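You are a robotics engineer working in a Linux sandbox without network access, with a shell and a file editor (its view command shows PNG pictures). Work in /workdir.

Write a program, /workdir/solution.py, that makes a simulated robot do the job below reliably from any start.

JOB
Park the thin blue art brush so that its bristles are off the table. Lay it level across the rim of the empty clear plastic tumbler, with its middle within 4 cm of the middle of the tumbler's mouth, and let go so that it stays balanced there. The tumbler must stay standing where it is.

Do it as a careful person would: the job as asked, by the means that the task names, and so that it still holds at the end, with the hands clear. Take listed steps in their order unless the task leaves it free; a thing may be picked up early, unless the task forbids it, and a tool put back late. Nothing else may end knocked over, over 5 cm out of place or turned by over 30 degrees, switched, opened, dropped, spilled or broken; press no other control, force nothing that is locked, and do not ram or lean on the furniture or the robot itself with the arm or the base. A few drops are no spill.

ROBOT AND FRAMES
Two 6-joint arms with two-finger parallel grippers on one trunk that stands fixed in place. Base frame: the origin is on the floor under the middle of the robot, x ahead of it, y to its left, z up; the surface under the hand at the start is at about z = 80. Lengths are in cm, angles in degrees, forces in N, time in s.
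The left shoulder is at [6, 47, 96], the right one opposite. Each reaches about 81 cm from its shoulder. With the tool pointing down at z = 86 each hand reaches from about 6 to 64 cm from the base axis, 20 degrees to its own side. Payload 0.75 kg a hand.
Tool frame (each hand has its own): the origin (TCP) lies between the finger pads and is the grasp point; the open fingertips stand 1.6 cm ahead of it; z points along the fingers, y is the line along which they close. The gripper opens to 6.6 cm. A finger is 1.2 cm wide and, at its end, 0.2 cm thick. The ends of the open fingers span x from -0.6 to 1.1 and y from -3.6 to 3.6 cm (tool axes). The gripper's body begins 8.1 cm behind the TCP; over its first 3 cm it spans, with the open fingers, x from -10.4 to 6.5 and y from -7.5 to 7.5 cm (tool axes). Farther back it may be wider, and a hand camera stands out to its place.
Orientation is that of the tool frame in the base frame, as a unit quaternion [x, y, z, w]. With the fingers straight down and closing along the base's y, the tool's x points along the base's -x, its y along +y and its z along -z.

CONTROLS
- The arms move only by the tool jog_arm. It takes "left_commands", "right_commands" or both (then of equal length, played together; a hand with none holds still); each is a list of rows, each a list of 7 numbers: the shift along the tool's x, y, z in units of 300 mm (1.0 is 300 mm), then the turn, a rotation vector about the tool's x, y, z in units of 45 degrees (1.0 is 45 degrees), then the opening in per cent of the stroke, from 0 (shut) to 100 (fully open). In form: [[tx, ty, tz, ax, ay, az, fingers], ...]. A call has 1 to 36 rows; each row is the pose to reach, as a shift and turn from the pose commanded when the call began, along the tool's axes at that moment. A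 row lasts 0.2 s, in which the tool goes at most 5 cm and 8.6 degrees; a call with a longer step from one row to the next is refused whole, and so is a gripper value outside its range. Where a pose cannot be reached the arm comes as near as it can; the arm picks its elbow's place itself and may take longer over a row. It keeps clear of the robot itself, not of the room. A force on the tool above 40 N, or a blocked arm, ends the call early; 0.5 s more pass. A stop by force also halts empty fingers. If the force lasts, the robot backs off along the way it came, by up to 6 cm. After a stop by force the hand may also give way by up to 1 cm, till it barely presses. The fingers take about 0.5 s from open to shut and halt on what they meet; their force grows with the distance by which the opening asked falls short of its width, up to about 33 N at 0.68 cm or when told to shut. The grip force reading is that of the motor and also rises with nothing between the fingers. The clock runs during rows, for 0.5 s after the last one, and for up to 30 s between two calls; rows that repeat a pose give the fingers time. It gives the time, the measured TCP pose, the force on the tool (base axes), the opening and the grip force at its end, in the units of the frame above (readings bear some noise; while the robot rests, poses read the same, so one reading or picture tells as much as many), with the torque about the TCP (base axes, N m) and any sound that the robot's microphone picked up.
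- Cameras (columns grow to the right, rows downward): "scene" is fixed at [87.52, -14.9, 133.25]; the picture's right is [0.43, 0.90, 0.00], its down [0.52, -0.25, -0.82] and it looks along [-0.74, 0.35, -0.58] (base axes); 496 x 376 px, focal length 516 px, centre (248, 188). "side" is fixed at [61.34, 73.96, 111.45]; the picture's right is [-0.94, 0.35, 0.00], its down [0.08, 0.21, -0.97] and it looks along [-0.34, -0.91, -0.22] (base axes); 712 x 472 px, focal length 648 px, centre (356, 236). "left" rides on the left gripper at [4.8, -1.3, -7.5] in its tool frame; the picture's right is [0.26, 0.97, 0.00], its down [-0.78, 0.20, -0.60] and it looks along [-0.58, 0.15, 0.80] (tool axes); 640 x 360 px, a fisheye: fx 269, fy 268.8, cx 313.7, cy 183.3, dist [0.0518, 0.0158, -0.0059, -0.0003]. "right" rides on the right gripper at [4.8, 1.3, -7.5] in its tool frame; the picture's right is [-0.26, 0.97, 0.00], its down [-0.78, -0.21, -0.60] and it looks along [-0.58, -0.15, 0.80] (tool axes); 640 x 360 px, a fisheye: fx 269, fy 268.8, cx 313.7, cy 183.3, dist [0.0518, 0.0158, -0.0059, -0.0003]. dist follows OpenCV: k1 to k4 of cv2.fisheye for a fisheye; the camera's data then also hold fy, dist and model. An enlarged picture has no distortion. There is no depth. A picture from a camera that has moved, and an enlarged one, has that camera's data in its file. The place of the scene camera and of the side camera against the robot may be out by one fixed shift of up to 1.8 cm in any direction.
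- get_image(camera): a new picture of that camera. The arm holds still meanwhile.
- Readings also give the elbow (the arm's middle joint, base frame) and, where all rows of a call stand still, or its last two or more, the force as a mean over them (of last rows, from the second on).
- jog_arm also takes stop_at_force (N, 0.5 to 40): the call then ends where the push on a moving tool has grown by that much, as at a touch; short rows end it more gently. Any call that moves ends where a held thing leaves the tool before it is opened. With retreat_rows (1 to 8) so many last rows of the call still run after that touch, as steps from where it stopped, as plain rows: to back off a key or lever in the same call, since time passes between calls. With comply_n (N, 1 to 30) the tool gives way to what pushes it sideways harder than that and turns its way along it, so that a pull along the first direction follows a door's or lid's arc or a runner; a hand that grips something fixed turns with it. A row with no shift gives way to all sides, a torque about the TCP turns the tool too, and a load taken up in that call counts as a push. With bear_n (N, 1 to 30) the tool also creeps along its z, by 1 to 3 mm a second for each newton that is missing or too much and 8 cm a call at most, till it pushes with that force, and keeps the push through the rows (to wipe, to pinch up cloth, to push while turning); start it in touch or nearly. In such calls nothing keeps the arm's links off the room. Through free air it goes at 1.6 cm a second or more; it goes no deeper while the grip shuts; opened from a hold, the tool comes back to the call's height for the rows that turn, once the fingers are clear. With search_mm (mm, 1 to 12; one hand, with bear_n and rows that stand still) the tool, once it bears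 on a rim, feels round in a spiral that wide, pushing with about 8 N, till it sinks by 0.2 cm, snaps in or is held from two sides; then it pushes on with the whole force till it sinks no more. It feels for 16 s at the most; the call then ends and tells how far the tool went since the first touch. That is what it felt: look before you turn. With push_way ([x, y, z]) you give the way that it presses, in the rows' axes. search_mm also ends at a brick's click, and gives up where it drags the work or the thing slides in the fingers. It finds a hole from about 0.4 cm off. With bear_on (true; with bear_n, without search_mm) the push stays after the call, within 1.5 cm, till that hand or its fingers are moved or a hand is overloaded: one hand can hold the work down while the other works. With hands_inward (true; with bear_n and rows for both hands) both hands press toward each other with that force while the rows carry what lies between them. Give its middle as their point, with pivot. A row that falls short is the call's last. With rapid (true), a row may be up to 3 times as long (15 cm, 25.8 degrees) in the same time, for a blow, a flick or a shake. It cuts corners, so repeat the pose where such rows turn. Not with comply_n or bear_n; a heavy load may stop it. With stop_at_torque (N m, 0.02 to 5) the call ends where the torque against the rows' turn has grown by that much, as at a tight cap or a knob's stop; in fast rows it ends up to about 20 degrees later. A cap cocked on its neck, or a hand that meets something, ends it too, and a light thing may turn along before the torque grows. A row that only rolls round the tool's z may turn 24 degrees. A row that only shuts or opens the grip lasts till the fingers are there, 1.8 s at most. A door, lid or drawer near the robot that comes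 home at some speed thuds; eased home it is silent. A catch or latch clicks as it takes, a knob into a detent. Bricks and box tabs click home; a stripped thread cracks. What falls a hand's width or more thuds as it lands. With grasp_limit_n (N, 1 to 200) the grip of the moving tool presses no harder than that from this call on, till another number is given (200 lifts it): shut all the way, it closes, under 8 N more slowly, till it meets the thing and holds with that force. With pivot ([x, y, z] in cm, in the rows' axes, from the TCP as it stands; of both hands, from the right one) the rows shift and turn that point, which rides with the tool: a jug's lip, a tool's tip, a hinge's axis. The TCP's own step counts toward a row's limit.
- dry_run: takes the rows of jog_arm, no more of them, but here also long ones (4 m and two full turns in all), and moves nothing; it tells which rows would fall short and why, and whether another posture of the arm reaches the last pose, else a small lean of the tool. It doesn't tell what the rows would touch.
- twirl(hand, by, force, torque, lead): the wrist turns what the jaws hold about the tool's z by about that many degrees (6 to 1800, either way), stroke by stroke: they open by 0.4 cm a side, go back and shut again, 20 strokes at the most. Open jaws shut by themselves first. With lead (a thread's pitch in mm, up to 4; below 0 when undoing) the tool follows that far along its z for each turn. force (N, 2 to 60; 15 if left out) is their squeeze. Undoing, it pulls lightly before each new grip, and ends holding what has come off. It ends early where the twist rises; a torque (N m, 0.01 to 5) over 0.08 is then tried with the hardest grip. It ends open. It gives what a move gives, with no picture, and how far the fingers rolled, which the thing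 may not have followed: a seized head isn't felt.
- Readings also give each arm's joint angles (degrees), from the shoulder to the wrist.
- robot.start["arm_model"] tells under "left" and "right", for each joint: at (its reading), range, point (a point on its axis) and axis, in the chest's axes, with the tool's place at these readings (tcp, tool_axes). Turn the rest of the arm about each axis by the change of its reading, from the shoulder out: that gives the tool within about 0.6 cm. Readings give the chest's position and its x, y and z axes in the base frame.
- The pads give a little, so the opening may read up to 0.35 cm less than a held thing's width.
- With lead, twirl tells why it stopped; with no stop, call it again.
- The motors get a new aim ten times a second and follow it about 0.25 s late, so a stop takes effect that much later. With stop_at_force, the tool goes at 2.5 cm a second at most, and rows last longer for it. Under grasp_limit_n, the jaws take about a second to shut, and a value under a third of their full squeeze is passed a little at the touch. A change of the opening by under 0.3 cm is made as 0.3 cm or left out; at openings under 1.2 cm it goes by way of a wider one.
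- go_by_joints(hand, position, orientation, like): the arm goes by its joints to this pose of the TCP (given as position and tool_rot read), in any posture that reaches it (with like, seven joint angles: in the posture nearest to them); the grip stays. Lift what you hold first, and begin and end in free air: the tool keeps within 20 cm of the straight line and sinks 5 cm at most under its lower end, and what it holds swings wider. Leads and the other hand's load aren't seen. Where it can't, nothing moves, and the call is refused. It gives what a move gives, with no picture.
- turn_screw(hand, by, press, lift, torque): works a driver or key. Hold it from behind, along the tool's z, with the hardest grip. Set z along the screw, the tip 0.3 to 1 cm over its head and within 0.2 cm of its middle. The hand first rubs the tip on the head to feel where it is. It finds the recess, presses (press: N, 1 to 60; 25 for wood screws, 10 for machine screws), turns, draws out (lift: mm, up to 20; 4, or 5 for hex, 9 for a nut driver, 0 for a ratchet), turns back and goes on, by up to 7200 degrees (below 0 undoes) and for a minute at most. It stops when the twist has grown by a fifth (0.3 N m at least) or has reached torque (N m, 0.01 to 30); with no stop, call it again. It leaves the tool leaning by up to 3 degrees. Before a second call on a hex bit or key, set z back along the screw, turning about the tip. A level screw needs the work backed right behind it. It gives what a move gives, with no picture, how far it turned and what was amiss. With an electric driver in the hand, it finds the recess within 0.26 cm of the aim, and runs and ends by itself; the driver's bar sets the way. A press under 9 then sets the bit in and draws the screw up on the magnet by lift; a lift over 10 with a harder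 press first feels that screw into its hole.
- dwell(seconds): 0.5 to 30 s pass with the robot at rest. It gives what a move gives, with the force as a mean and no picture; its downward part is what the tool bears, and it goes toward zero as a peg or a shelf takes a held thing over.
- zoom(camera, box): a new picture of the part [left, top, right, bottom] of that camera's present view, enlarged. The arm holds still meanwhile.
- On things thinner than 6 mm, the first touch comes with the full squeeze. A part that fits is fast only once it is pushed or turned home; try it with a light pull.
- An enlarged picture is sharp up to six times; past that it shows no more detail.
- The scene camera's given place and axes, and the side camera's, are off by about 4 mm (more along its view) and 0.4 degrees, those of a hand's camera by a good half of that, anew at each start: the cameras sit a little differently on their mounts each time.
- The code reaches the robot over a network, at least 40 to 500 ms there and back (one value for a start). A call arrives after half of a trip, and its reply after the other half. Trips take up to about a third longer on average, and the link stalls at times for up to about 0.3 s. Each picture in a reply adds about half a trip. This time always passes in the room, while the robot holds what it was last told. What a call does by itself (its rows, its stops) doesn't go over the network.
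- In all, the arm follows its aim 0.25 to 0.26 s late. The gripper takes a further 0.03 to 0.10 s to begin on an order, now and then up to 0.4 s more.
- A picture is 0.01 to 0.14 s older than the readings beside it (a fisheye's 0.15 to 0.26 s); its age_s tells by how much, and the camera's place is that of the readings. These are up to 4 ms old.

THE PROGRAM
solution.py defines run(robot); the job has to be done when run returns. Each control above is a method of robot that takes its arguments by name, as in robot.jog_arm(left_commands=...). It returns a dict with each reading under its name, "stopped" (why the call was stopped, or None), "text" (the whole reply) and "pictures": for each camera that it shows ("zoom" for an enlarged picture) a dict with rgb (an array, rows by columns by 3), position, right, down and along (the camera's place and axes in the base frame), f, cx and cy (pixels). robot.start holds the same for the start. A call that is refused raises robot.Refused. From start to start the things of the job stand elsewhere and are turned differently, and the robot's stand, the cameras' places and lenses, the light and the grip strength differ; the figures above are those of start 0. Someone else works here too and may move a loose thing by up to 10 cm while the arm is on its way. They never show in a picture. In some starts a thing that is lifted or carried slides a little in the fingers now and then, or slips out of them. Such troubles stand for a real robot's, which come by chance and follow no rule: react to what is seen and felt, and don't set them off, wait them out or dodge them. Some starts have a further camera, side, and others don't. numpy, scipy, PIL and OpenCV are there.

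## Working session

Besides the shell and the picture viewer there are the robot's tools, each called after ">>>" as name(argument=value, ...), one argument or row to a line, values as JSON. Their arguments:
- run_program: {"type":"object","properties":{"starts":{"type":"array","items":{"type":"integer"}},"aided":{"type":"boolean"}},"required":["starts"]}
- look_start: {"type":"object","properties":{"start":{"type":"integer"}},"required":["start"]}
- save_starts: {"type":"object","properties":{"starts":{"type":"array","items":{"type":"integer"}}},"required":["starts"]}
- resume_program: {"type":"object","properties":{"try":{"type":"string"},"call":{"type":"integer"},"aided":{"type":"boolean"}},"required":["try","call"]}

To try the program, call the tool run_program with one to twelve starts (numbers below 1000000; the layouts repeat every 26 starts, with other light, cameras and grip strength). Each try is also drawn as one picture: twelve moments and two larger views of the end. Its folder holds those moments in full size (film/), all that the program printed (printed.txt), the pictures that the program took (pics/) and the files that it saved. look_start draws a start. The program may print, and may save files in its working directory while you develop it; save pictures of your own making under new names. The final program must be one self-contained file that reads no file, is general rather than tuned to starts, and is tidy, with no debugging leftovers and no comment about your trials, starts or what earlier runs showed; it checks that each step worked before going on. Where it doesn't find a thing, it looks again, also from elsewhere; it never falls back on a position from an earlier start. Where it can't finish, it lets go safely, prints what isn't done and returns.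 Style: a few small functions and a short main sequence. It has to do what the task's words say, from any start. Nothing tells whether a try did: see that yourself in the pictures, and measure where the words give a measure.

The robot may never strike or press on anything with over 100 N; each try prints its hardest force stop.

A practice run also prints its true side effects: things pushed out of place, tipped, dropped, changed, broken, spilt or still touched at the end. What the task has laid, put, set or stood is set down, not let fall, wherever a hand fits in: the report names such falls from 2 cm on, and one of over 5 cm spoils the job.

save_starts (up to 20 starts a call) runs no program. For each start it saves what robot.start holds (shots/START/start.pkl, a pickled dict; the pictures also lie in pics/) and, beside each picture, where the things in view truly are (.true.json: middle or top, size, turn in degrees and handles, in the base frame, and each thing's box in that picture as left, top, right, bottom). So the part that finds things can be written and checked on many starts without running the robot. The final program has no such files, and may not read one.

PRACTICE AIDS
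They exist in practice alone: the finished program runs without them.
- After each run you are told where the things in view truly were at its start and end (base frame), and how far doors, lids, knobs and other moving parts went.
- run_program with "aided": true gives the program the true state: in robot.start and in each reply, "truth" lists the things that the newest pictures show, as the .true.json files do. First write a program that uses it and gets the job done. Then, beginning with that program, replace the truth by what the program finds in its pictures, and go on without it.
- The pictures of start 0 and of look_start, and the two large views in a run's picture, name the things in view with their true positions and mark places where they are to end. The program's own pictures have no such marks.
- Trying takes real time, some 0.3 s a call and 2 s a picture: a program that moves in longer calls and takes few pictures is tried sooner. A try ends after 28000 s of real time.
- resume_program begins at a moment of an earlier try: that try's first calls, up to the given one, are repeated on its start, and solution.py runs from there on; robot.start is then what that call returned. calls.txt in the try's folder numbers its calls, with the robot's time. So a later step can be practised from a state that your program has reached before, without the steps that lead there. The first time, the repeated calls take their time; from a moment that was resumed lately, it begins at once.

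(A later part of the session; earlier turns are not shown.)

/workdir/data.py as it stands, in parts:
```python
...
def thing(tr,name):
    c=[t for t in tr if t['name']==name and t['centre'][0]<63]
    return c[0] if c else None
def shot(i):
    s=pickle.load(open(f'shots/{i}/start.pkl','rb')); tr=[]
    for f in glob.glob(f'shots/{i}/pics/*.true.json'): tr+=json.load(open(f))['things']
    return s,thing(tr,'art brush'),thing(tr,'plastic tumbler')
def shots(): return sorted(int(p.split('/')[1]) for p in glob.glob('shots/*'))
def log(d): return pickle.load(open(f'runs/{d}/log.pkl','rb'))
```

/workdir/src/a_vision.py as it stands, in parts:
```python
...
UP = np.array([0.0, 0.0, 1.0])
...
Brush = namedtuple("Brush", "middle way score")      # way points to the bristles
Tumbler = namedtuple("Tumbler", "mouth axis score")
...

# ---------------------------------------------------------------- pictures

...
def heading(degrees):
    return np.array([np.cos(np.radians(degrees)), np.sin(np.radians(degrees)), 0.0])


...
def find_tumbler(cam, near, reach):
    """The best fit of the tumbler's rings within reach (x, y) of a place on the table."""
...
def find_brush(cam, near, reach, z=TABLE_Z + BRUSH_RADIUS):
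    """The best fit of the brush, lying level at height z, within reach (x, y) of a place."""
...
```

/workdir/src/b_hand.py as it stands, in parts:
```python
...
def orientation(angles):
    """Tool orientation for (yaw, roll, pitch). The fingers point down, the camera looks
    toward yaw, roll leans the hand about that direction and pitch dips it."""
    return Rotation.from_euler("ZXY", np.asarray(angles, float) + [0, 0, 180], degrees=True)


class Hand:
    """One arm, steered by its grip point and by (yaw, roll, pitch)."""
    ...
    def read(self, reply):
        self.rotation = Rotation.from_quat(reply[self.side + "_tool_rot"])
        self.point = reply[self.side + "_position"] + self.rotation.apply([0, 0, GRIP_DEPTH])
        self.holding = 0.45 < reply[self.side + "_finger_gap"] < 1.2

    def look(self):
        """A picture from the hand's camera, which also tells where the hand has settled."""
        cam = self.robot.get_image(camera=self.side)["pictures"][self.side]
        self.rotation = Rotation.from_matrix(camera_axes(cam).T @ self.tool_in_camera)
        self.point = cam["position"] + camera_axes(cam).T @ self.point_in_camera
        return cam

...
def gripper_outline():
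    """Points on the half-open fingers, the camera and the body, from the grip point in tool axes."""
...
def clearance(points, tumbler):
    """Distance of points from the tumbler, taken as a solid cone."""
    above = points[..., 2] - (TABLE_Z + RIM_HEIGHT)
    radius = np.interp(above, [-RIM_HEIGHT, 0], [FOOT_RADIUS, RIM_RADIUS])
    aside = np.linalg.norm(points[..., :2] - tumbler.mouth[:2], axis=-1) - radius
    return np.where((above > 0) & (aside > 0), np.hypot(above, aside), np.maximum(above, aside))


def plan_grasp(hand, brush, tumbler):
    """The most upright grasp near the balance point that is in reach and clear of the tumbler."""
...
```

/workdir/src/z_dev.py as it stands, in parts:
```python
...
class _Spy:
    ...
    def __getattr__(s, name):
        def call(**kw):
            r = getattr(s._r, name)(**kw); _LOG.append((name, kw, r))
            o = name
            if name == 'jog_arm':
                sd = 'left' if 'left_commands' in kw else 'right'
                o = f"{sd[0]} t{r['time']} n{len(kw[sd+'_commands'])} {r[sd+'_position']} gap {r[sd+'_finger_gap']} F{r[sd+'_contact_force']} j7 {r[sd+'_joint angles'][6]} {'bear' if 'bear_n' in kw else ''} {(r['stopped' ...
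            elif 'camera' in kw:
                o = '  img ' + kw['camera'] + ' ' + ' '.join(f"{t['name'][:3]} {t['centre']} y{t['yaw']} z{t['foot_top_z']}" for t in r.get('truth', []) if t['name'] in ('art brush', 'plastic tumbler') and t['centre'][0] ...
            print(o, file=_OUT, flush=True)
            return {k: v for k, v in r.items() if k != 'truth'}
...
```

```bash
cd /workdir && cat runs/011_start26/out.txt | cut -c1-230; python3 rep.py 011; ls runs/011_start26 runs/011_start26/pics
```

```text
  img scene art [33.4, 9.7, 80.5] y-92.0 z[80.0, 81.0] pla [52.5, 13.8, 83.6] y-97.0 z[80.0, 87.3]
  # survey ([34.56 10.90 80.45] [-0.05 -1.00 -0.00] 4.93) ([53.18 15.02 86.21] [0.00 0.00 1.00] 0.94)
  img side art [33.4, 9.7, 80.5] y-92.0 z[80.0, 81.0] pla [52.5, 13.8, 83.6] y-97.0 z[80.0, 87.3]
  # survey ([32.19 7.62 80.45] [-0.05 -1.00 -0.00] 5.42) ([53.18 15.02 86.21] [0.00 0.00 1.00] 0.94)
r t13.4 n13 [24.28, -39.92, 105.2] gap 6.59 F[9.9, 4.5, 4.5] j7 20.2   
l t16.5 n12 [32.15, 7.47, 96.81] gap 6.59 F[-10.0, 16.8, -2.7] j7 -35.7   
  img left art [33.4, 9.7, 80.5] y-92.0 z[80.0, 81.0] pla [52.5, 13.8, 83.6] y-97.0 z[80.0, 87.3]
  # high ([32.79 9.62 80.45] [-0.00 -1.00 -0.00] 6.10) ([52.11 14.31 86.39] [0.02 0.01 1.00] 0.79)
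  # grasp ([32.79 9.12 80.45] [-90.00 0.00 0.00] 0.01)
l t20.1 n2 [32.74, 8.91, 93.1] gap 3.0 F[9.3, -14.2, 2.0] j7 -35.4   
l t21.4 n3 [32.97, 9.01, 86.32] gap 3.0 F[1.8, -2.2, 5.5] j7 -35.4   
  img left art [34.0, 8.3, 80.5] y-92.0 z[80.0, 81.0] pla [52.5, 13.8, 83.6] y-97.0 z[80.0, 87.3]
  # low ([33.15 10.13 80.45] [0.03 -1.00 -0.00] 6.59)
l t29.6 n4 [33.05, 9.32, 83.09] gap 3.0 F[2.6, -3.6, 5.3] j7 -35.7   
l t31.4 n6 [33.13, 9.31, 81.62] gap 3.02 F[2.0, -1.2, 13.9] j7 -35.7 bear  
l t33.2 n6 [33.13, 9.31, 81.62] gap 3.02 F[0.2, -0.5, 10.5] j7 -35.7 bear  
  img left art [37.1, 0.7, 80.5] y-89.0 z[80.0, 81.0] pla [52.5, 13.8, 83.6] y-97.0 z[80.0, 87.3]
  # down ([36.08 7.17 80.45] [-0.21 0.98 0.00] 1.32) [-2.75 1.74 0.01]
l t39.6 n1 [33.12, 9.31, 81.62] gap 3.02 F[0.4, -0.1, 10.2] j7 -35.8   
l t41.2 n5 [32.75, 9.82, 91.04] gap 3.0 F[-2.2, 1.1, -9.0] j7 -35.8   
l t42.2 n2 [32.83, 9.73, 92.78] gap 3.0 F[-0.9, 0.9, -8.9] j7 -35.8   
l t45.2 n12 [24.39, 39.55, 105.14] gap 6.59 F[9.6, -5.4, 5.5] j7 21.2   
  img scene art [37.1, 0.7, 80.5] y-89.0 z[80.0, 81.0] pla [52.5, 13.8, 83.6] y-97.0 z[80.0, 87.3]
  # survey ([38.20 2.00 80.45] [-0.00 -1.00 -0.00] 3.08) ([53.18 15.02 86.21] [0.00 0.00 1.00] 0.95)
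  img side art [37.1, 0.7, 80.5] y-89.0 z[80.0, 81.0] pla [52.5, 13.8, 83.6] y-97.0 z[80.0, 87.3]
  # survey ([36.20 -1.40 80.45] [-0.00 -1.00 -0.00] 4.96) ([53.18 15.02 86.21] [0.00 0.00 1.00] 0.95)
  img scene art [37.1, 0.7, 80.5] y-89.0 z[80.0, 81.0] pla [52.5, 13.8, 83.6] y-97.0 z[80.0, 87.3]
  # survey ([36.20 -1.40 80.45] [-0.00 -1.00 -0.00] 4.96) ([53.18 15.02 86.21] [0.00 0.00 1.00] 0.95)
  img side art [37.1, 0.7, 80.5] y-89.0 z[80.0, 81.0] pla [52.5, 13.8, 83.6] y-97.0 z[80.0, 87.3]
  # survey ([36.20 -1.40 80.45] [-0.00 -1.00 -0.00] 4.96) ([53.18 15.02 86.21] [0.00 0.00 1.00] 0.95)
l t61.9 n9 [30.2, 14.14, 105.38] gap 6.59 F[-11.5, 15.8, -8.5] j7 18.0   
  img left art [37.1, 0.7, 80.5] y-89.0 z[80.0, 81.0] pla [52.5, 13.8, 83.6] y-97.0 z[80.0, 87.3]
l t64.5 n9 [24.19, 39.7, 105.4] gap 6.59 F[8.7, -4.9, 7.5] j7 21.0   
  # survey ([36.20 -1.40 80.45] [-0.00 -1.00 -0.00] 4.96) ([53.18 15.02 86.21] [0.00 0.00 1.00] 0.95)
r t70.3 n9 [30.18, -14.12, 105.59] gap 6.59 F[-11.7, -15.3, -8.8] j7 18.1   
  img right art [37.1, 0.7, 80.5] y-89.0 z[80.0, 81.0] pla [52.5, 13.8, 83.6] y-97.0 z[80.0, 87.3]
r t72.9 n9 [23.98, -39.67, 105.1] gap 6.59 F[7.7, 4.6, 6.6] j7 21.0   
  # survey ([37.06 1.16 80.45] [-0.05 -1.00 -0.00] 5.49) ([53.18 15.02 86.21] [0.00 0.00 1.00] 0.95)
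l t79.9 n15 [37.3, 0.79, 96.98] gap 6.59 F[-18.1, 26.4, -8.7] j7 -36.7   
  img left art [37.1, 0.7, 80.5] y-89.0 z[80.0, 81.0] pla [52.5, 13.8, 83.6] y-97.0 z[80.0, 87.3]
  img scene art [37.1, 0.7, 80.5] y-89.0 z[80.0, 81.0] pla [52.5, 13.8, 83.6] y-97.0 z[80.0, 87.3]
  img side art [37.1, 0.7, 80.5] y-89.0 z[80.0, 81.0] pla [52.5, 13.8, 83.6] y-97.0 z[80.0, 87.3]
  # high ([36.90 0.35 80.45] [0.05 -1.00 -0.00] 7.20) ([53.18 15.02 86.21] [0.00 0.00 1.00] 0.94)
  # grasp ([36.92 -0.15 80.45] [-87.00 0.00 0.00] 0.04)
l t85.0 n2 [37.26, -0.26, 94.46] gap 3.0 F[3.1, -4.5, 7.3] j7 -30.4   
l t86.2 n3 [37.21, -0.37, 86.37] gap 3.0 F[3.8, -5.3, 5.5] j7 -30.1   
  img left art [37.1, 0.7, 80.5] y-89.0 z[80.0, 81.0] pla [52.5, 13.8, 83.6] y-97.0 z[80.0, 87.3]
  # low ([36.84 1.09 80.45] [0.08 -1.00 -0.00] 5.97)
l t92.4 n4 [36.48, 0.68, 81.91] gap 3.0 F[10.3, -15.1, 2.1] j7 -30.1   
l t94.2 n6 [36.71, 0.45, 81.58] gap 3.04 F[8.6, -13.6, 14.2] j7 -30.2 bear  
l t96.0 n6 [36.7, 0.45, 81.59] gap 3.02 F[3.1, -6.7, 9.8] j7 -30.3 bear  
  img left art [37.1, 0.7, 80.5] y-89.0 z[80.0, 81.0] pla [52.5, 13.8, 83.6] y-97.0 z[80.0, 87.3]
  # down ([37.13 0.62 80.45] [0.08 -1.00 -0.00] 6.64) [-0.36 0.41 -0.02]
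l t101.1 n3 [36.52, 0.43, 81.57] gap 1.41 F[-13.9, 19.4, 5.3] j7 -30.3   
l t103.0 n6 [36.55, 0.42, 81.56] gap 1.43 F[-2.4, 1.7, 13.4] j7 -30.3 bear  
l t104.6 n4 [36.45, 0.38, 81.57] gap 0.72 F[-13.8, 17.1, 8.4] j7 -30.2   
  img left art [36.4, 0.6, 80.5] y-89.0 z[79.8, 81.2] pla [52.5, 13.8, 83.6] y-97.0 z[80.0, 87.3]
  # closed (0.19 -0.00) (-0.21 0.25) 0.62
l t107.5 n10 [36.49, 0.79, 91.95] gap 0.7 F[-1.9, 2.7, -8.7] j7 -30.4   
l t108.3 n1 [36.53, 0.68, 93.1] gap 0.7 F[-5.2, 7.2, -7.3] j7 -30.4   
  # carry [-99.12 4.50 0.00] (-0.21 0.25)
l t110.6 n8 [53.03, 14.98, 95.31] gap 0.7 F[-26.2, 18.8, -8.2] j7 -64.0   
  img left art [53.2, 15.2, 94.2] y-101.0 z[93.4, 94.9] pla [52.5, 13.8, 83.6] y-97.0 z[80.0, 87.3]
  # lay ([52.73 13.86 87.09] [0.01 0.02 1.00] 0.77) 6.38 [0.44 0.86 -0.02] -1.24 (-0.28 0.25) 0.66
l t113.0 n4 [52.77, 14.24, 91.69] gap 0.7 F[14.5, -9.4, 5.3] j7 -63.6   
  img left art [52.8, 14.4, 90.5] y-101.0 z[89.7, 91.2] pla [52.5, 13.8, 83.6] y-97.0 z[80.0, 87.3]
  # lay ([52.41 13.78 86.75] [0.02 0.02 1.00] 0.71) 2.99 [0.37 0.21 -0.01] -0.39 (-0.28 0.25) 0.66
l t115.6 n6 [52.73, 14.0, 90.04] gap 0.7 F[9.4, -4.7, 6.1] j7 -63.4   
  img left art [52.8, 14.2, 88.9] y-101.0 z[88.1, 89.7] pla [52.5, 13.8, 83.6] y-97.0 z[80.0, 87.3]
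  # lay ([52.51 13.78 87.03] [0.02 0.02 1.00] 0.65) 1.15 [0.32 0.01 -0.01] -0.20 (-0.30 0.37) 0.65
l t117.5 n3 [52.78, 13.97, 89.11] gap 0.7 F[5.5, -4.9, 5.9] j7 -63.4   
  img left art [52.9, 14.0, 87.9] y-101.0 z[87.1, 88.8] pla [52.5, 13.8, 83.6] y-97.0 z[80.0, 87.3]
  # lay ([52.54 13.82 87.05] [0.02 0.01 1.00] 0.61) 0.19 [0.38 -0.03 -0.01] 0.57 (-0.44 0.50) 0.62
l t121.0 n9 [52.71, 14.05, 88.66] gap 3.59 F[-14.4, 11.1, -1.7] j7 -63.4   
  img left art [52.9, 14.0, 87.7] y-101.0 z[86.9, 88.4] pla [52.5, 13.8, 83.6] y-97.0 z[80.0, 87.3]
  # opened 12
l t122.9 n5 [52.57, 14.1, 94.13] gap 3.59 F[-16.3, 11.6, -7.0] j7 -63.4   
l t124.2 n3 [51.1, 14.31, 101.46] gap 6.59 F[-12.7, 10.2, -9.7] j7 -64.5   
  img left art [52.9, 14.0, 87.7] y-101.0 z[86.9, 88.4] pla [52.5, 13.8, 83.6] y-97.0 z[80.0, 87.3]
  # rests ([52.39 13.63 87.08] [0.01 0.02 1.00] 0.91) ([52.78 13.70 87.53] [-0.16 -0.99 -0.00] 7.90) [0.39 0.06 0.45]
l t135.5 n14 [24.27, 39.66, 105.69] gap 6.59 F[10.5, -4.7, 4.7] j7 21.1   
  img scene art [52.9, 14.0, 87.7] y-101.0 z[86.9, 88.4] pla [52.5, 13.8, 83.6] y-97.0 z[80.0, 87.3]
  # rests ([53.24 14.91 86.44] [0.00 0.00 1.00] 0.83) ([53.59 15.34 86.89] [-0.21 -0.98 -0.00] 7.69) [0.35 0.44 0.45]
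011_start15 off 0.3 z 87.7 Tmove 0.0 t76 surv 1 high 1 grasp 1 carry 1 lay 7 rests 2 G 5 -5 C 9 -5 Tmin 0.44 | Done: the brush lies across th
011_start16 off 0.8 z 87.7 Tmove 0.1 t76 surv 1 high 1 grasp 1 carry 1 lay 4 rests 2 G -5 0 C -4 -0 Tmin 0.72 | Done: the brush lies across th
011_start18 off 0.5 z 87.7 Tmove 0.0 t78 surv 1 high 1 grasp 1 carry 1 lay 3 rests 2 G 0 0 C -18 -0 Tmin 0.66 | Done: the brush lies across th
011_start20 off 0.3 z 87.7 Tmove 0.0 t104 surv 4 high 2 grasp 2 carry 1 lay 3 rests 2 G -15 5,-15 -5 C -12 -5 Tmin 0.57 | Done: the brush lies across th
011_start21 off 0.4 z 87.7 Tmove 0.0 t96 surv 3 high 2 grasp 2 carry 1 lay 4 rests 2 G 0 0,0 0 C 0 0 Tmin 0.67 | Done: the brush lies across th
011_start23 off 1.4 z 87.7 Tmove 0.1 t73 surv 1 high 1 grasp 1 carry 1 lay 6 rests 2 G -5 -15 C -6 -15 Tmin 0.59 | Done: the brush lies across th
011_start24 off 0.3 z 87.7 Tmove 0.0 t77 surv 1 high 1 grasp 1 carry 1 lay 4 rests 2 G 0 0 C 0 0 Tmin 0.59 | Done: the brush lies across th
011_start25 off 1.1 z 87.7 Tmove 0.0 t68 surv 1 high 1 grasp 1 carry 1 lay 4 rests 2 G 0 0 C -22 0 Tmin 0.63 | Done: the brush lies across th
011_start26 off 0.4 z 87.7 Tmove 0.0 t136 surv 8 high 2 grasp 2 carry 1 lay 4 rests 2 G 0 0,0 0 C 4 0 Tmin 0.61 | Done: the brush lies across th
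011_start27 off 0.8 z 87.7 Tmove 0.0 t85 surv 1 high 1 grasp 1 carry 1 lay 4 rests 2 G 0 0 C -22 -0 Tmin 0.60 | Done: the brush lies across th
011_start29 off 0.1 z 87.7 Tmove 0.2 t107 surv 2 high 2 grasp 2 carry 1 lay 7 rests 2 G 0 0,-20 5 C -6 5 Tmin 0.64 | Done: the brush lies across th
011_start30 off 1.1 z 87.7 Tmove 0.0 t76 surv 1 high 1 grasp 1 carry 1 lay 4 rests 2 G 0 0 C 10 -0 Tmin 0.64 | Done: the brush lies across th
runs/011_start26:
calls.txt
film
film.png
log.pkl
out.txt
pics
printed.txt
solution.py

runs/011_start26/pics:
000_left.json
000_left.png
000_right.json
000_right.png
000_scene.json
000_scene.png
000_side.json
000_side.png
001_scene.json
001_scene.png
002_side.json
002_side.png
007_left.json
007_left.png
011_left.json
011_left.png
016_left.json
016_left.png
023_scene.json
023_scene.png
024_side.json
024_side.png
025_scene.json
025_scene.png
026_side.json
026_side.png
029_left.json
029_left.png
033_right.json
033_right.png
037_left.json
037_left.png
038_scene.json
038_scene.png
039_side.json
039_side.png
042_left.json
042_left.png
047_left.json
047_left.png
052_left.json
052_left.png
057_left.json
057_left.png
059_left.json
059_left.png
062_left.json
062_left.png
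064_left.json
064_left.png
066_left.json
066_left.png
070_left.json
070_left.png
073_scene.json
073_scene.png
```

View /workdir/start0/pics/000_scene.png

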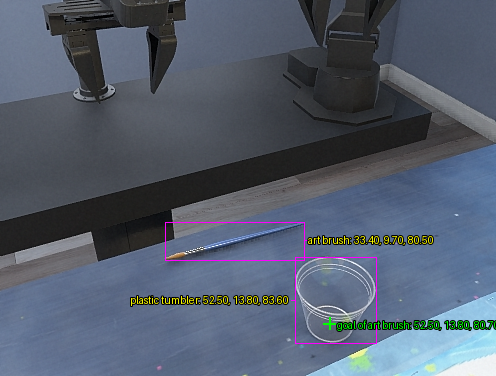

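```bash
cd /workdir && cat data.py && cat > t_stats.py <<'E'
import glob,pickle,numpy as np; from data import *
F=[];stops=[];near=[];noside=[]
for d in sorted(glob.glob('runs/*_start*')):
    try: L=pickle.load(open(d+'/log.pkl','rb'))
    except Exception as e: continue
    try:
        for n,k,r in L:
            if n=='start' and 'side' not in r['pictures']: noside.append(d)
            if n=='jog_arm':
                sd='left' if 'left_commands' in k else 'right'
                f=np.linalg.norm(r[sd+'_contact_force'])
                if r[sd+'_position'][2]>84: F.append((f,d,r[sd+'_position'],r['stopped']))
                if r['stopped']: stops.append((d,r[sd+'_position'],r['stopped'][:100]))
        tr=[r['truth'] for n,k,r in L if n in('get_image','start') and 'truth' in r]
        m=99
        for t in tr:
            b,T=thing(t,'art brush'),thing(t,'plastic tumbler')
            if b and T and b['centre'][2]<80.7:
                w=np.array([np.cos(np.radians(b['yaw'])),np.sin(np.radians(b['yaw']))]); o=np.subtract(T['centre'],b['centre'])[:2]
                a=np.clip(o@w,-11.3,11.3); m=min(m,np.linalg.norm(o-a*w))
        near.append((round(m,1),d))
    except Exception as e: print(d,'skip',repr(e)[:60])
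F.sort(key=lambda x:-x[0])
for x in F[:12]: print(x)
print(len(F)); print(*stops,sep='\n'); print(sorted(near)[:10]); print(noside)
print([s for s in range(40) if 'side' not in pickle.load(open(f'shots/{s}/start.pkl','rb'))['pictures']])
E
python3 t_stats.py
```

```text
import pickle, glob, json, numpy as np
def thing(tr,name):
    c=[t for t in tr if t['name']==name and t['centre'][0]<63]
    return c[0] if c else None
def shot(i):
    s=pickle.load(open(f'shots/{i}/start.pkl','rb')); tr=[]
    for f in glob.glob(f'shots/{i}/pics/*.true.json'): tr+=json.load(open(f))['things']
    return s,thing(tr,'art brush'),thing(tr,'plastic tumbler')
def shots(): return sorted(int(p.split('/')[1]) for p in glob.glob('shots/*'))
def log(d): return pickle.load(open(f'runs/{d}/log.pkl','rb'))
runs/003_start0 skip ValueError('not enough values to unpack (expected 3, got 2)'
runs/004_start0 skip ValueError('not enough values to unpack (expected 3, got 2)'
runs/006_start1 skip ValueError('not enough values to unpack (expected 3, got 2)'
runs/006_start10 skip ValueError('not enough values to unpack (expected 3, got 2)'
runs/006_start11 skip ValueError('not enough values to unpack (expected 3, got 2)'
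runs/006_start12 skip ValueError('not enough values to unpack (expected 3, got 2)'
runs/006_start2 skip ValueError('not enough values to unpack (expected 3, got 2)'
runs/006_start3 skip ValueError('not enough values to unpack (expected 3, got 2)'
runs/006_start4 skip ValueError('not enough values to unpack (expected 3, got 2)'
runs/006_start5 skip ValueError('not enough values to unpack (expected 3, got 2)'
runs/006_start6 skip ValueError('not enough values to unpack (expected 3, got 2)'
runs/006_start7 skip ValueError('not enough values to unpack (expected 3, got 2)'
runs/006_start8 skip ValueError('not enough values to unpack (expected 3, got 2)'
runs/006_start9 skip ValueError('not enough values to unpack (expected 3, got 2)'
(np.float64(38.143282501641096), 'runs/009_start9', [54.55, -1.87, 91.23], None)
(np.float64(37.29571020908437), 'runs/010_start22', [48.76, -2.08, 89.19], None)
(np.float64(36.70572162483664), 'runs/009_start9', [54.25, -2.22, 87.9], None)
(np.float64(36.61161018037858), 'runs/009_start8', [53.14, 4.84, 92.06], None)
(np.float64(36.21781329677428), 'runs/009_start6', [52.13, 4.91, 95.68], None)
(np.float64(36.01305318908687), 'runs/011_start18', [48.99, -3.02, 92.45], None)
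(np.float64(36.00902664610639), 'runs/007_start8', [53.18, 4.59, 93.75], None)
(np.float64(35.722261966454475), 'runs/011_start16', [45.02, -6.35, 93.37], None)
(np.float64(35.529283696691664), 'runs/011_start23', [31.54, 5.59, 96.94], None)
(np.float64(35.02841703531577), 'runs/010_start22', [49.1, -1.57, 90.39], None)
(np.float64(34.72923840224545), 'runs/009_start6', [51.74, 5.76, 94.63], None)
(np.float64(34.58757002161325), 'runs/009_start8', [53.82, 4.67, 93.52], None)
643
('runs/008_start0', [36.19, 23.8, 81.64], 'stopped in row 1 (left hand): the force on the tool passed its limit at 44 N (the readings are from ')
('runs/008_start3', [36.36, 23.69, 81.62], 'stopped in row 1 (left hand): the force on the tool passed its limit at 60 N (the readings are from ')
[(np.float64(3.8), 'runs/010_start14'), (np.float64(5.7), 'runs/010_start4'), (np.float64(6.1), 'runs/011_start29'), (np.float64(6.4), 'runs/010_start22'), (np.float64(7.3), 'runs/007_start19'), (np.float64(7.5), 'runs/009_start1'), (np.float64(7.5), 'runs/010_start10'), (np.float64(7.6), 'runs/011_start27'), (np.float64(7.8), 'runs/011_start16'), (np.float64(7.9), 'runs/009_start22')]
[]
[]
```

```bash
cd /workdir && grep -E "grasp|img left|img right|down|closed" runs/010_start14/out.txt | cut -c1-200; python3 rep.py 010 | grep start14
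cat > t_room.py <<'E'
import pickle,numpy as np, importlib.util,sys
exec(open('src/a_vision.py').read()+open('src/b_hand.py').read())
class R: start=pickle.load(open('shots/0/start.pkl','rb'))
h=Hand(R,'left')
def room(g,T):
    outline = np.vstack([gripper_outline() - back * UP for back in (0, 3, 6)])
    return clearance(g.point+orientation(g.angles).apply(outline),T).min()
T=Tumbler(np.array([42,10,87.3]),UP,1)
for d in (3.45,3.8,4.2,5,6,7,8):
  out=[]
  for a in (-6,-3,0,1,3,6):
    w=heading(20); b=Brush(np.array([42,10,80.45])+d*heading(110)-a*w,w,5)
    g=plan_grasp(h,b,T); out.append('a%d: pl %.1f r%3.0f p%3.0f room %4.1f'%(a,(g.point-b.middle)@w,g.angles[1],g.angles[2],room(g,T)))
  print(d,' | '.join(out))
E
python3 t_room.py
```

```text
  img left art [32.2, 10.2, 80.5] y-144.0 z[80.0, 81.0] pla [38.8, -4.3, 83.6] y143.0 z[80.0, 87.3]
  # grasp ([30.21 8.50 80.45] [-141.00 0.00 0.00] 0.04)
  img left art [36.3, 4.7, 80.4] y-129.0 z[79.3, 81.4] pla [38.8, -4.3, 83.6] y143.0 z[80.0, 87.3]
  img left art [37.6, 2.9, 80.5] y-121.0 z[79.8, 81.2] pla [38.8, -4.3, 83.6] y143.0 z[80.0, 87.3]
  # grasp ([36.94 0.76 80.45] [-105.50 -10.00 -25.00] 12.34)
  img left art [37.6, 2.9, 80.5] y-121.0 z[79.8, 81.2] pla [38.8, -4.3, 83.6] y143.0 z[80.0, 87.3]
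  img left art [37.6, 2.9, 80.5] y-121.0 z[79.8, 81.2] pla [38.7, -4.4, 83.6] y143.0 z[80.0, 87.3]
  # down ([36.19 0.10 80.45] [-0.41 -0.91 -0.00] 7.26) [-0.10 -0.38 1.28]
  img left art [37.2, 3.0, 80.5] y-109.0 z[79.8, 81.2] pla [38.7, -4.4, 83.6] y143.0 z[80.0, 87.3]
  # closed 12
  img left art [40.0, -1.4, 92.4] y-105.0 z[91.6, 93.1] pla [38.7, -4.4, 83.6] y143.0 z[80.0, 87.3]
  img left art [39.6, -1.6, 89.4] y-106.0 z[88.6, 90.2] pla [38.7, -4.4, 83.6] y143.0 z[80.0, 87.3]
  img left art [39.6, -1.5, 89.4] y-106.0 z[88.6, 90.3] pla [38.7, -4.4, 83.6] y143.0 z[80.0, 87.3]
  img left art [39.1, -3.9, 91.3] y-105.0 z[90.2, 92.4] pla [38.7, -4.4, 83.6] y143.0 z[80.0, 87.3]
  img left art [39.2, -4.2, 88.4] y-106.0 z[87.2, 89.6] pla [38.7, -4.4, 83.6] y143.0 z[80.0, 87.3]
  img left art [39.2, -4.3, 87.5] y-106.0 z[86.7, 88.3] pla [38.8, -4.4, 83.5] y143.0 z[79.9, 87.2]
  img left art [39.2, -4.3, 87.4] y-107.0 z[86.6, 88.1] pla [38.8, -4.3, 83.5] y143.0 z[79.8, 87.1]
  img left art [39.2, -4.3, 87.7] y-107.0 z[86.9, 88.4] pla [38.8, -4.3, 83.6] y143.0 z[80.0, 87.3]
  img left art [39.2, -4.3, 87.7] y-107.0 z[86.9, 88.4] pla [38.8, -4.3, 83.6] y143.0 z[80.0, 87.3]
010_start14 off 0.4 z 87.7 Tmove 0.0 t116 surv 2 high 2 grasp 2 carry 1 lay 7 rests 2 G 0 0,-10 -25 C 0 -25 Tmin 0.44 | Done: the brush lies across th
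3.45 a-6: pl 1.5 r  0 p 15 room  1.9 | a-3: pl 2.5 r  5 p 25 room  1.7 | a0: pl 2.5 r 10 p 25 room -0.8 | a1: pl -1.5 r 10 p-25 room -0.8 | a3: pl -1.5 r 10 p-25 room  0.9 | a6: pl -0.5 r  5 p-20 room  1.7
3.8 a-6: pl 1.5 r  0 p 15 room  1.9 | a-3: pl 2.5 r  5 p 25 room  1.7 | a0: pl 2.5 r 15 p 25 room -0.7 | a1: pl -1.5 r 15 p-25 room -0.7 | a3: pl -1.5 r  5 p-25 room  1.0 | a6: pl -0.5 r  5 p-20 room  1.6
4.2 a-6: pl 1.5 r  0 p 15 room  1.9 | a-3: pl 2.5 r  5 p 25 room  1.6 | a0: pl 2.5 r-30 p 25 room -0.2 | a1: pl -1.5 r-30 p-25 room -0.2 | a3: pl -1.5 r 10 p-25 room  1.2 | a6: pl -0.5 r  0 p-20 room  1.9
5 a-6: pl 1.5 r  0 p 15 room  1.9 | a-3: pl 2.5 r -5 p 25 room  1.6 | a0: pl 2.5 r-30 p 25 room  0.4 | a1: pl -1.5 r-30 p-25 room  0.4 | a3: pl -1.5 r 10 p-25 room  1.2 | a6: pl -0.5 r -5 p-20 room  1.7
6 a-6: pl 1.5 r  0 p 15 room  2.0 | a-3: pl 2.5 r -5 p 25 room  1.6 | a0: pl 0.5 r-30 p 10 room  0.7 | a1: pl 0.5 r-30 p-10 room  0.7 | a3: pl -1.5 r-10 p-25 room  1.2 | a6: pl -0.5 r -5 p-20 room  1.9
7 a-6: pl 1.5 r  0 p 10 room  1.7 | a-3: pl 1.5 r-10 p 25 room  1.6 | a0: pl 0.5 r-25 p  5 room  1.1 | a1: pl 0.5 r-25 p -5 room  1.1 | a3: pl -1.5 r-10 p-25 room  1.6 | a6: pl -0.5 r -5 p-15 room  1.7
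8 a-6: pl 0.5 r -5 p 10 room  1.8 | a-3: pl 1.5 r-10 p 15 room  1.5 | a0: pl 0.5 r-20 p  0 room  1.5 | a1: pl 0.5 r-20 p  0 room  1.5 | a3: pl -0.5 r-15 p-10 room  1.4 | a6: pl -0.5 r -5 p-10 room  1.8
```

```bash
cd /workdir && sed -e "s/open('src\/b_hand.py').read())/open('src\/b_hand.py').read().replace('lattice(span(2, 1), span(10, 5)','lattice(span(float(sys.argv[1]), 1), span(10, 5)').replace('3 * np.maximum(2 - room, 0) ** 2','3 * np.maximum(2 - room, 0) ** 2+float(sys.argv[2])*np.maximum(0.8-room,0)'))/" t_room.py > t_room2.py && python3 t_room2.py 3 30; echo; python3 t_room2.py 4 30; echo; python3 t_room2.py 5 30
```

```text
3.45 a-6: pl 1.5 r  0 p 15 room  1.9 | a-3: pl 2.5 r  5 p 25 room  1.7 | a0: pl 3.5 r 15 p 25 room  0.3 | a1: pl -2.5 r 30 p-25 room  0.5 | a3: pl -2.5 r  5 p-25 room  1.7 | a6: pl -0.5 r  5 p-20 room  1.7
3.8 a-6: pl 1.5 r  0 p 15 room  1.9 | a-3: pl 2.5 r  5 p 25 room  1.7 | a0: pl 3.5 r 15 p 25 room  0.3 | a1: pl -2.5 r 25 p-25 room  0.4 | a3: pl -2.5 r  5 p-25 room  1.7 | a6: pl -0.5 r  5 p-20 room  1.6
4.2 a-6: pl 1.5 r  0 p 15 room  1.9 | a-3: pl 2.5 r  5 p 25 room  1.6 | a0: pl 3.5 r 15 p 25 room  0.3 | a1: pl -2.5 r 25 p-25 room  0.5 | a3: pl -2.5 r  5 p-25 room  1.6 | a6: pl -0.5 r  0 p-20 room  1.9
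5 a-6: pl 1.5 r  0 p 15 room  1.9 | a-3: pl 2.5 r -5 p 25 room  1.6 | a0: pl 3.5 r-30 p 25 room  0.9 | a1: pl -2.5 r-30 p-25 room  0.9 | a3: pl -2.5 r  0 p-25 room  1.5 | a6: pl -0.5 r -5 p-20 room  1.7
6 a-6: pl 1.5 r  0 p 15 room  2.0 | a-3: pl 2.5 r -5 p 25 room  1.6 | a0: pl 1.5 r-30 p 25 room  0.9 | a1: pl -0.5 r-30 p -5 room  0.7 | a3: pl -1.5 r-10 p-25 room  1.2 | a6: pl -0.5 r -5 p-20 room  1.9
7 a-6: pl 1.5 r  0 p 10 room  1.7 | a-3: pl 1.5 r-10 p 25 room  1.6 | a0: pl 0.5 r-25 p  5 room  1.1 | a1: pl 0.5 r-25 p -5 room  1.1 | a3: pl -1.5 r-10 p-25 room  1.6 | a6: pl -0.5 r -5 p-15 room  1.7
8 a-6: pl 0.5 r -5 p 10 room  1.8 | a-3: pl 1.5 r-10 p 15 room  1.5 | a0: pl 0.5 r-20 p  0 room  1.5 | a1: pl 0.5 r-20 p  0 room  1.5 | a3: pl -0.5 r-15 p-10 room  1.4 | a6: pl -0.5 r -5 p-10 room  1.8

3.45 a-6: pl 1.5 r  0 p 15 room  1.9 | a-3: pl 2.5 r  5 p 25 room  1.7 | a0: pl 4.5 r 10 p 25 room  0.9 | a1: pl -3.5 r 10 p-25 room  0.9 | a3: pl -2.5 r  5 p-25 room  1.7 | a6: pl -0.5 r  5 p-20 room  1.7
3.8 a-6: pl 1.5 r  0 p 15 room  1.9 | a-3: pl 2.5 r  5 p 25 room  1.7 | a0: pl 4.5 r  5 p 25 room  1.0 | a1: pl -3.5 r  5 p-25 room  1.0 | a3: pl -2.5 r  5 p-25 room  1.7 | a6: pl -0.5 r  5 p-20 room  1.6
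4.2 a-6: pl 1.5 r  0 p 15 room  1.9 | a-3: pl 2.5 r  5 p 25 room  1.6 | a0: pl 4.5 r 10 p 25 room  1.2 | a1: pl -3.5 r 10 p-25 room  1.2 | a3: pl -2.5 r  5 p-25 room  1.6 | a6: pl -0.5 r  0 p-20 room  1.9
5 a-6: pl 1.5 r  0 p 15 room  1.9 | a-3: pl 2.5 r -5 p 25 room  1.6 | a0: pl 4.5 r 10 p 25 room  1.2 | a1: pl -3.5 r 10 p-25 room  1.2 | a3: pl -2.5 r  0 p-25 room  1.5 | a6: pl -0.5 r -5 p-20 room  1.7
6 a-6: pl 1.5 r  0 p 15 room  2.0 | a-3: pl 2.5 r -5 p 25 room  1.6 | a0: pl 1.5 r-30 p 25 room  0.9 | a1: pl -0.5 r-30 p -5 room  0.7 | a3: pl -1.5 r-10 p-25 room  1.2 | a6: pl -0.5 r -5 p-20 room  1.9
7 a-6: pl 1.5 r  0 p 10 room  1.7 | a-3: pl 1.5 r-10 p 25 room  1.6 | a0: pl 0.5 r-25 p  5 room  1.1 | a1: pl 0.5 r-25 p -5 room  1.1 | a3: pl -1.5 r-10 p-25 room  1.6 | a6: pl -0.5 r -5 p-15 room  1.7
8 a-6: pl 0.5 r -5 p 10 room  1.8 | a-3: pl 1.5 r-10 p 15 room  1.5 | a0: pl 0.5 r-20 p  0 room  1.5 | a1: pl 0.5 r-20 p  0 room  1.5 | a3: pl -0.5 r-15 p-10 room  1.4 | a6: pl -0.5 r -5 p-10 room  1.8

3.45 a-6: pl 1.5 r  0 p 15 room  1.9 | a-3: pl 2.5 r  5 p 25 room  1.7 | a0: pl 4.5 r 10 p 25 room  0.9 | a1: pl -3.5 r 10 p-25 room  0.9 | a3: pl -2.5 r  5 p-25 room  1.7 | a6: pl -0.5 r  5 p-20 room  1.7
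3.8 a-6: pl 1.5 r  0 p 15 room  1.9 | a-3: pl 2.5 r  5 p 25 room  1.7 | a0: pl 4.5 r  5 p 25 room  1.0 | a1: pl -3.5 r  5 p-25 room  1.0 | a3: pl -2.5 r  5 p-25 room  1.7 | a6: pl -0.5 r  5 p-20 room  1.6
4.2 a-6: pl 1.5 r  0 p 15 room  1.9 | a-3: pl 2.5 r  5 p 25 room  1.6 | a0: pl 4.5 r 10 p 25 room  1.2 | a1: pl -3.5 r 10 p-25 room  1.2 | a3: pl -2.5 r  5 p-25 room  1.6 | a6: pl -0.5 r  0 p-20 room  1.9
5 a-6: pl 1.5 r  0 p 15 room  1.9 | a-3: pl 2.5 r -5 p 25 room  1.6 | a0: pl 4.5 r 10 p 25 room  1.2 | a1: pl -3.5 r 10 p-25 room  1.2 | a3: pl -2.5 r  0 p-25 room  1.5 | a6: pl -0.5 r -5 p-20 room  1.7
6 a-6: pl 1.5 r  0 p 15 room  2.0 | a-3: pl 2.5 r -5 p 25 room  1.6 | a0: pl 1.5 r-30 p 25 room  0.9 | a1: pl -0.5 r-30 p -5 room  0.7 | a3: pl -1.5 r-10 p-25 room  1.2 | a6: pl -0.5 r -5 p-20 room  1.9
7 a-6: pl 1.5 r  0 p 10 room  1.7 | a-3: pl 1.5 r-10 p 25 room  1.6 | a0: pl 0.5 r-25 p  5 room  1.1 | a1: pl 0.5 r-25 p -5 room  1.1 | a3: pl -1.5 r-10 p-25 room  1.6 | a6: pl -0.5 r -5 p-15 room  1.7
8 a-6: pl 0.5 r -5 p 10 room  1.8 | a-3: pl 1.5 r-10 p 15 room  1.5 | a0: pl 0.5 r-20 p  0 room  1.5 | a1: pl 0.5 r-20 p  0 room  1.5 | a3: pl -0.5 r-15 p-10 room  1.4 | a6: pl -0.5 r -5 p-10 room  1.8
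```

```bash
cd /workdir && cat > t_rest.py <<'E'
import glob,pickle,numpy as np,sys; from data import *
exec(open('src/a_vision.py').read())
for d in sorted(glob.glob('runs/01[01]_start*')):
    L=pickle.load(open(d+'/log.pkl','rb')); o=d[5:]
    last=None
    for n,k,r in L:
        if n=='get_image':
            cam=r['pictures'][k['camera']]; tr=r['truth']; nm=k['camera']
            if nm in('left','right'): hl=(cam,tr)
        if n=='note' and k=='rests':
            T=thing(tr,'plastic tumbler'); m=np.r_[T['centre'][:2],87.3]
            t=find_tumbler(cam,m,(5,5)); a=find_brush(cam,t.mouth,(6,6),z=t.mouth[2]+.45); b=find_brush(cam,t.mouth,(8,8))
            o+=f' | {nm} rim {a.score:.1f} tab {b.score:.1f}'
        if n=='note' and k=='high':
            B=thing(hl[1],'art brush')
            if B:
                c=hl[0]; m=np.array(B['centre']); mm=m+(c['position']-m)*7.3/(c['position'][2]-m[2])
                a=find_brush(c,mm,(6,6),z=87.75); b=find_brush(c,m,(8,8))
                o+=f' | ONTABLE rim {a.score:.1f} tab {b.score:.1f}'
    print(o,flush=True)
E
python3 t_rest.py
```

```text
010_start10 | ONTABLE rim 2.9 tab 7.7 | ONTABLE rim 2.9 tab 7.7 | right rim 7.9 tab 10.5 | scene rim 11.0 tab 10.5
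010_start11 | ONTABLE rim 3.6 tab 9.3 | right rim 7.9 tab 10.5 | scene rim 9.7 tab 9.7
010_start12 | ONTABLE rim 3.0 tab 8.0 | left rim 7.9 tab 10.1 | scene rim 5.4 tab 6.4
010_start13 | ONTABLE rim 3.0 tab 7.9 | left rim 5.3 tab 7.6 | scene rim 11.1 tab 10.2
010_start14 | ONTABLE rim 4.4 tab 9.5 | ONTABLE rim 3.7 tab 10.5 | left rim 9.9 tab 3.6 | scene rim 7.1 tab 0.1
010_start19 | ONTABLE rim 3.0 tab 8.4 | right rim 6.9 tab 10.1 | scene rim 10.6 tab 9.8
010_start2 | ONTABLE rim 2.1 tab 6.5 | left rim 6.3 tab 9.1 | scene rim 10.3 tab 0.0
010_start22 | ONTABLE rim 2.2 tab 6.5 | ONTABLE rim 2.0 tab 6.2 | left rim 5.2 tab 7.6 | scene rim 10.1 tab 9.5
010_start4 | ONTABLE rim 3.1 tab 8.0 | ONTABLE rim 2.6 tab 7.4 | left rim 8.4 tab 10.8 | scene rim 8.3 tab 8.2
010_start5 | ONTABLE rim 2.0 tab 6.2 | ONTABLE rim 2.5 tab 7.2 | left rim 8.0 tab 10.7 | scene rim 11.8 tab 11.5
010_start7 | ONTABLE rim 2.3 tab 6.5 | left rim 7.9 tab 10.0 | scene rim 9.6 tab 11.1
010_start9 | ONTABLE rim 2.1 tab 6.4 | right rim 7.1 tab 10.2 | scene rim 8.0 tab 8.5
011_start15 | ONTABLE rim 1.7 tab 5.6 | left rim 7.2 tab 9.8 | scene rim 9.9 tab 10.0
011_start16 | ONTABLE rim 3.0 tab 8.5 | right rim 9.0 tab 10.6 | scene rim 9.7 tab 9.3
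011_start18 | ONTABLE rim 2.9 tab 8.0 | right rim 7.7 tab 10.8 | scene rim 8.7 tab 8.6
011_start20 | ONTABLE rim 2.4 tab 7.1 | ONTABLE rim 1.8 tab 6.2 | right rim 6.6 tab 10.7 | scene rim 9.1 tab 9.8
Still running in the background as job /tmp/bash_jobs.1000/ff8ea1c10fa2 (pid 3464).
```

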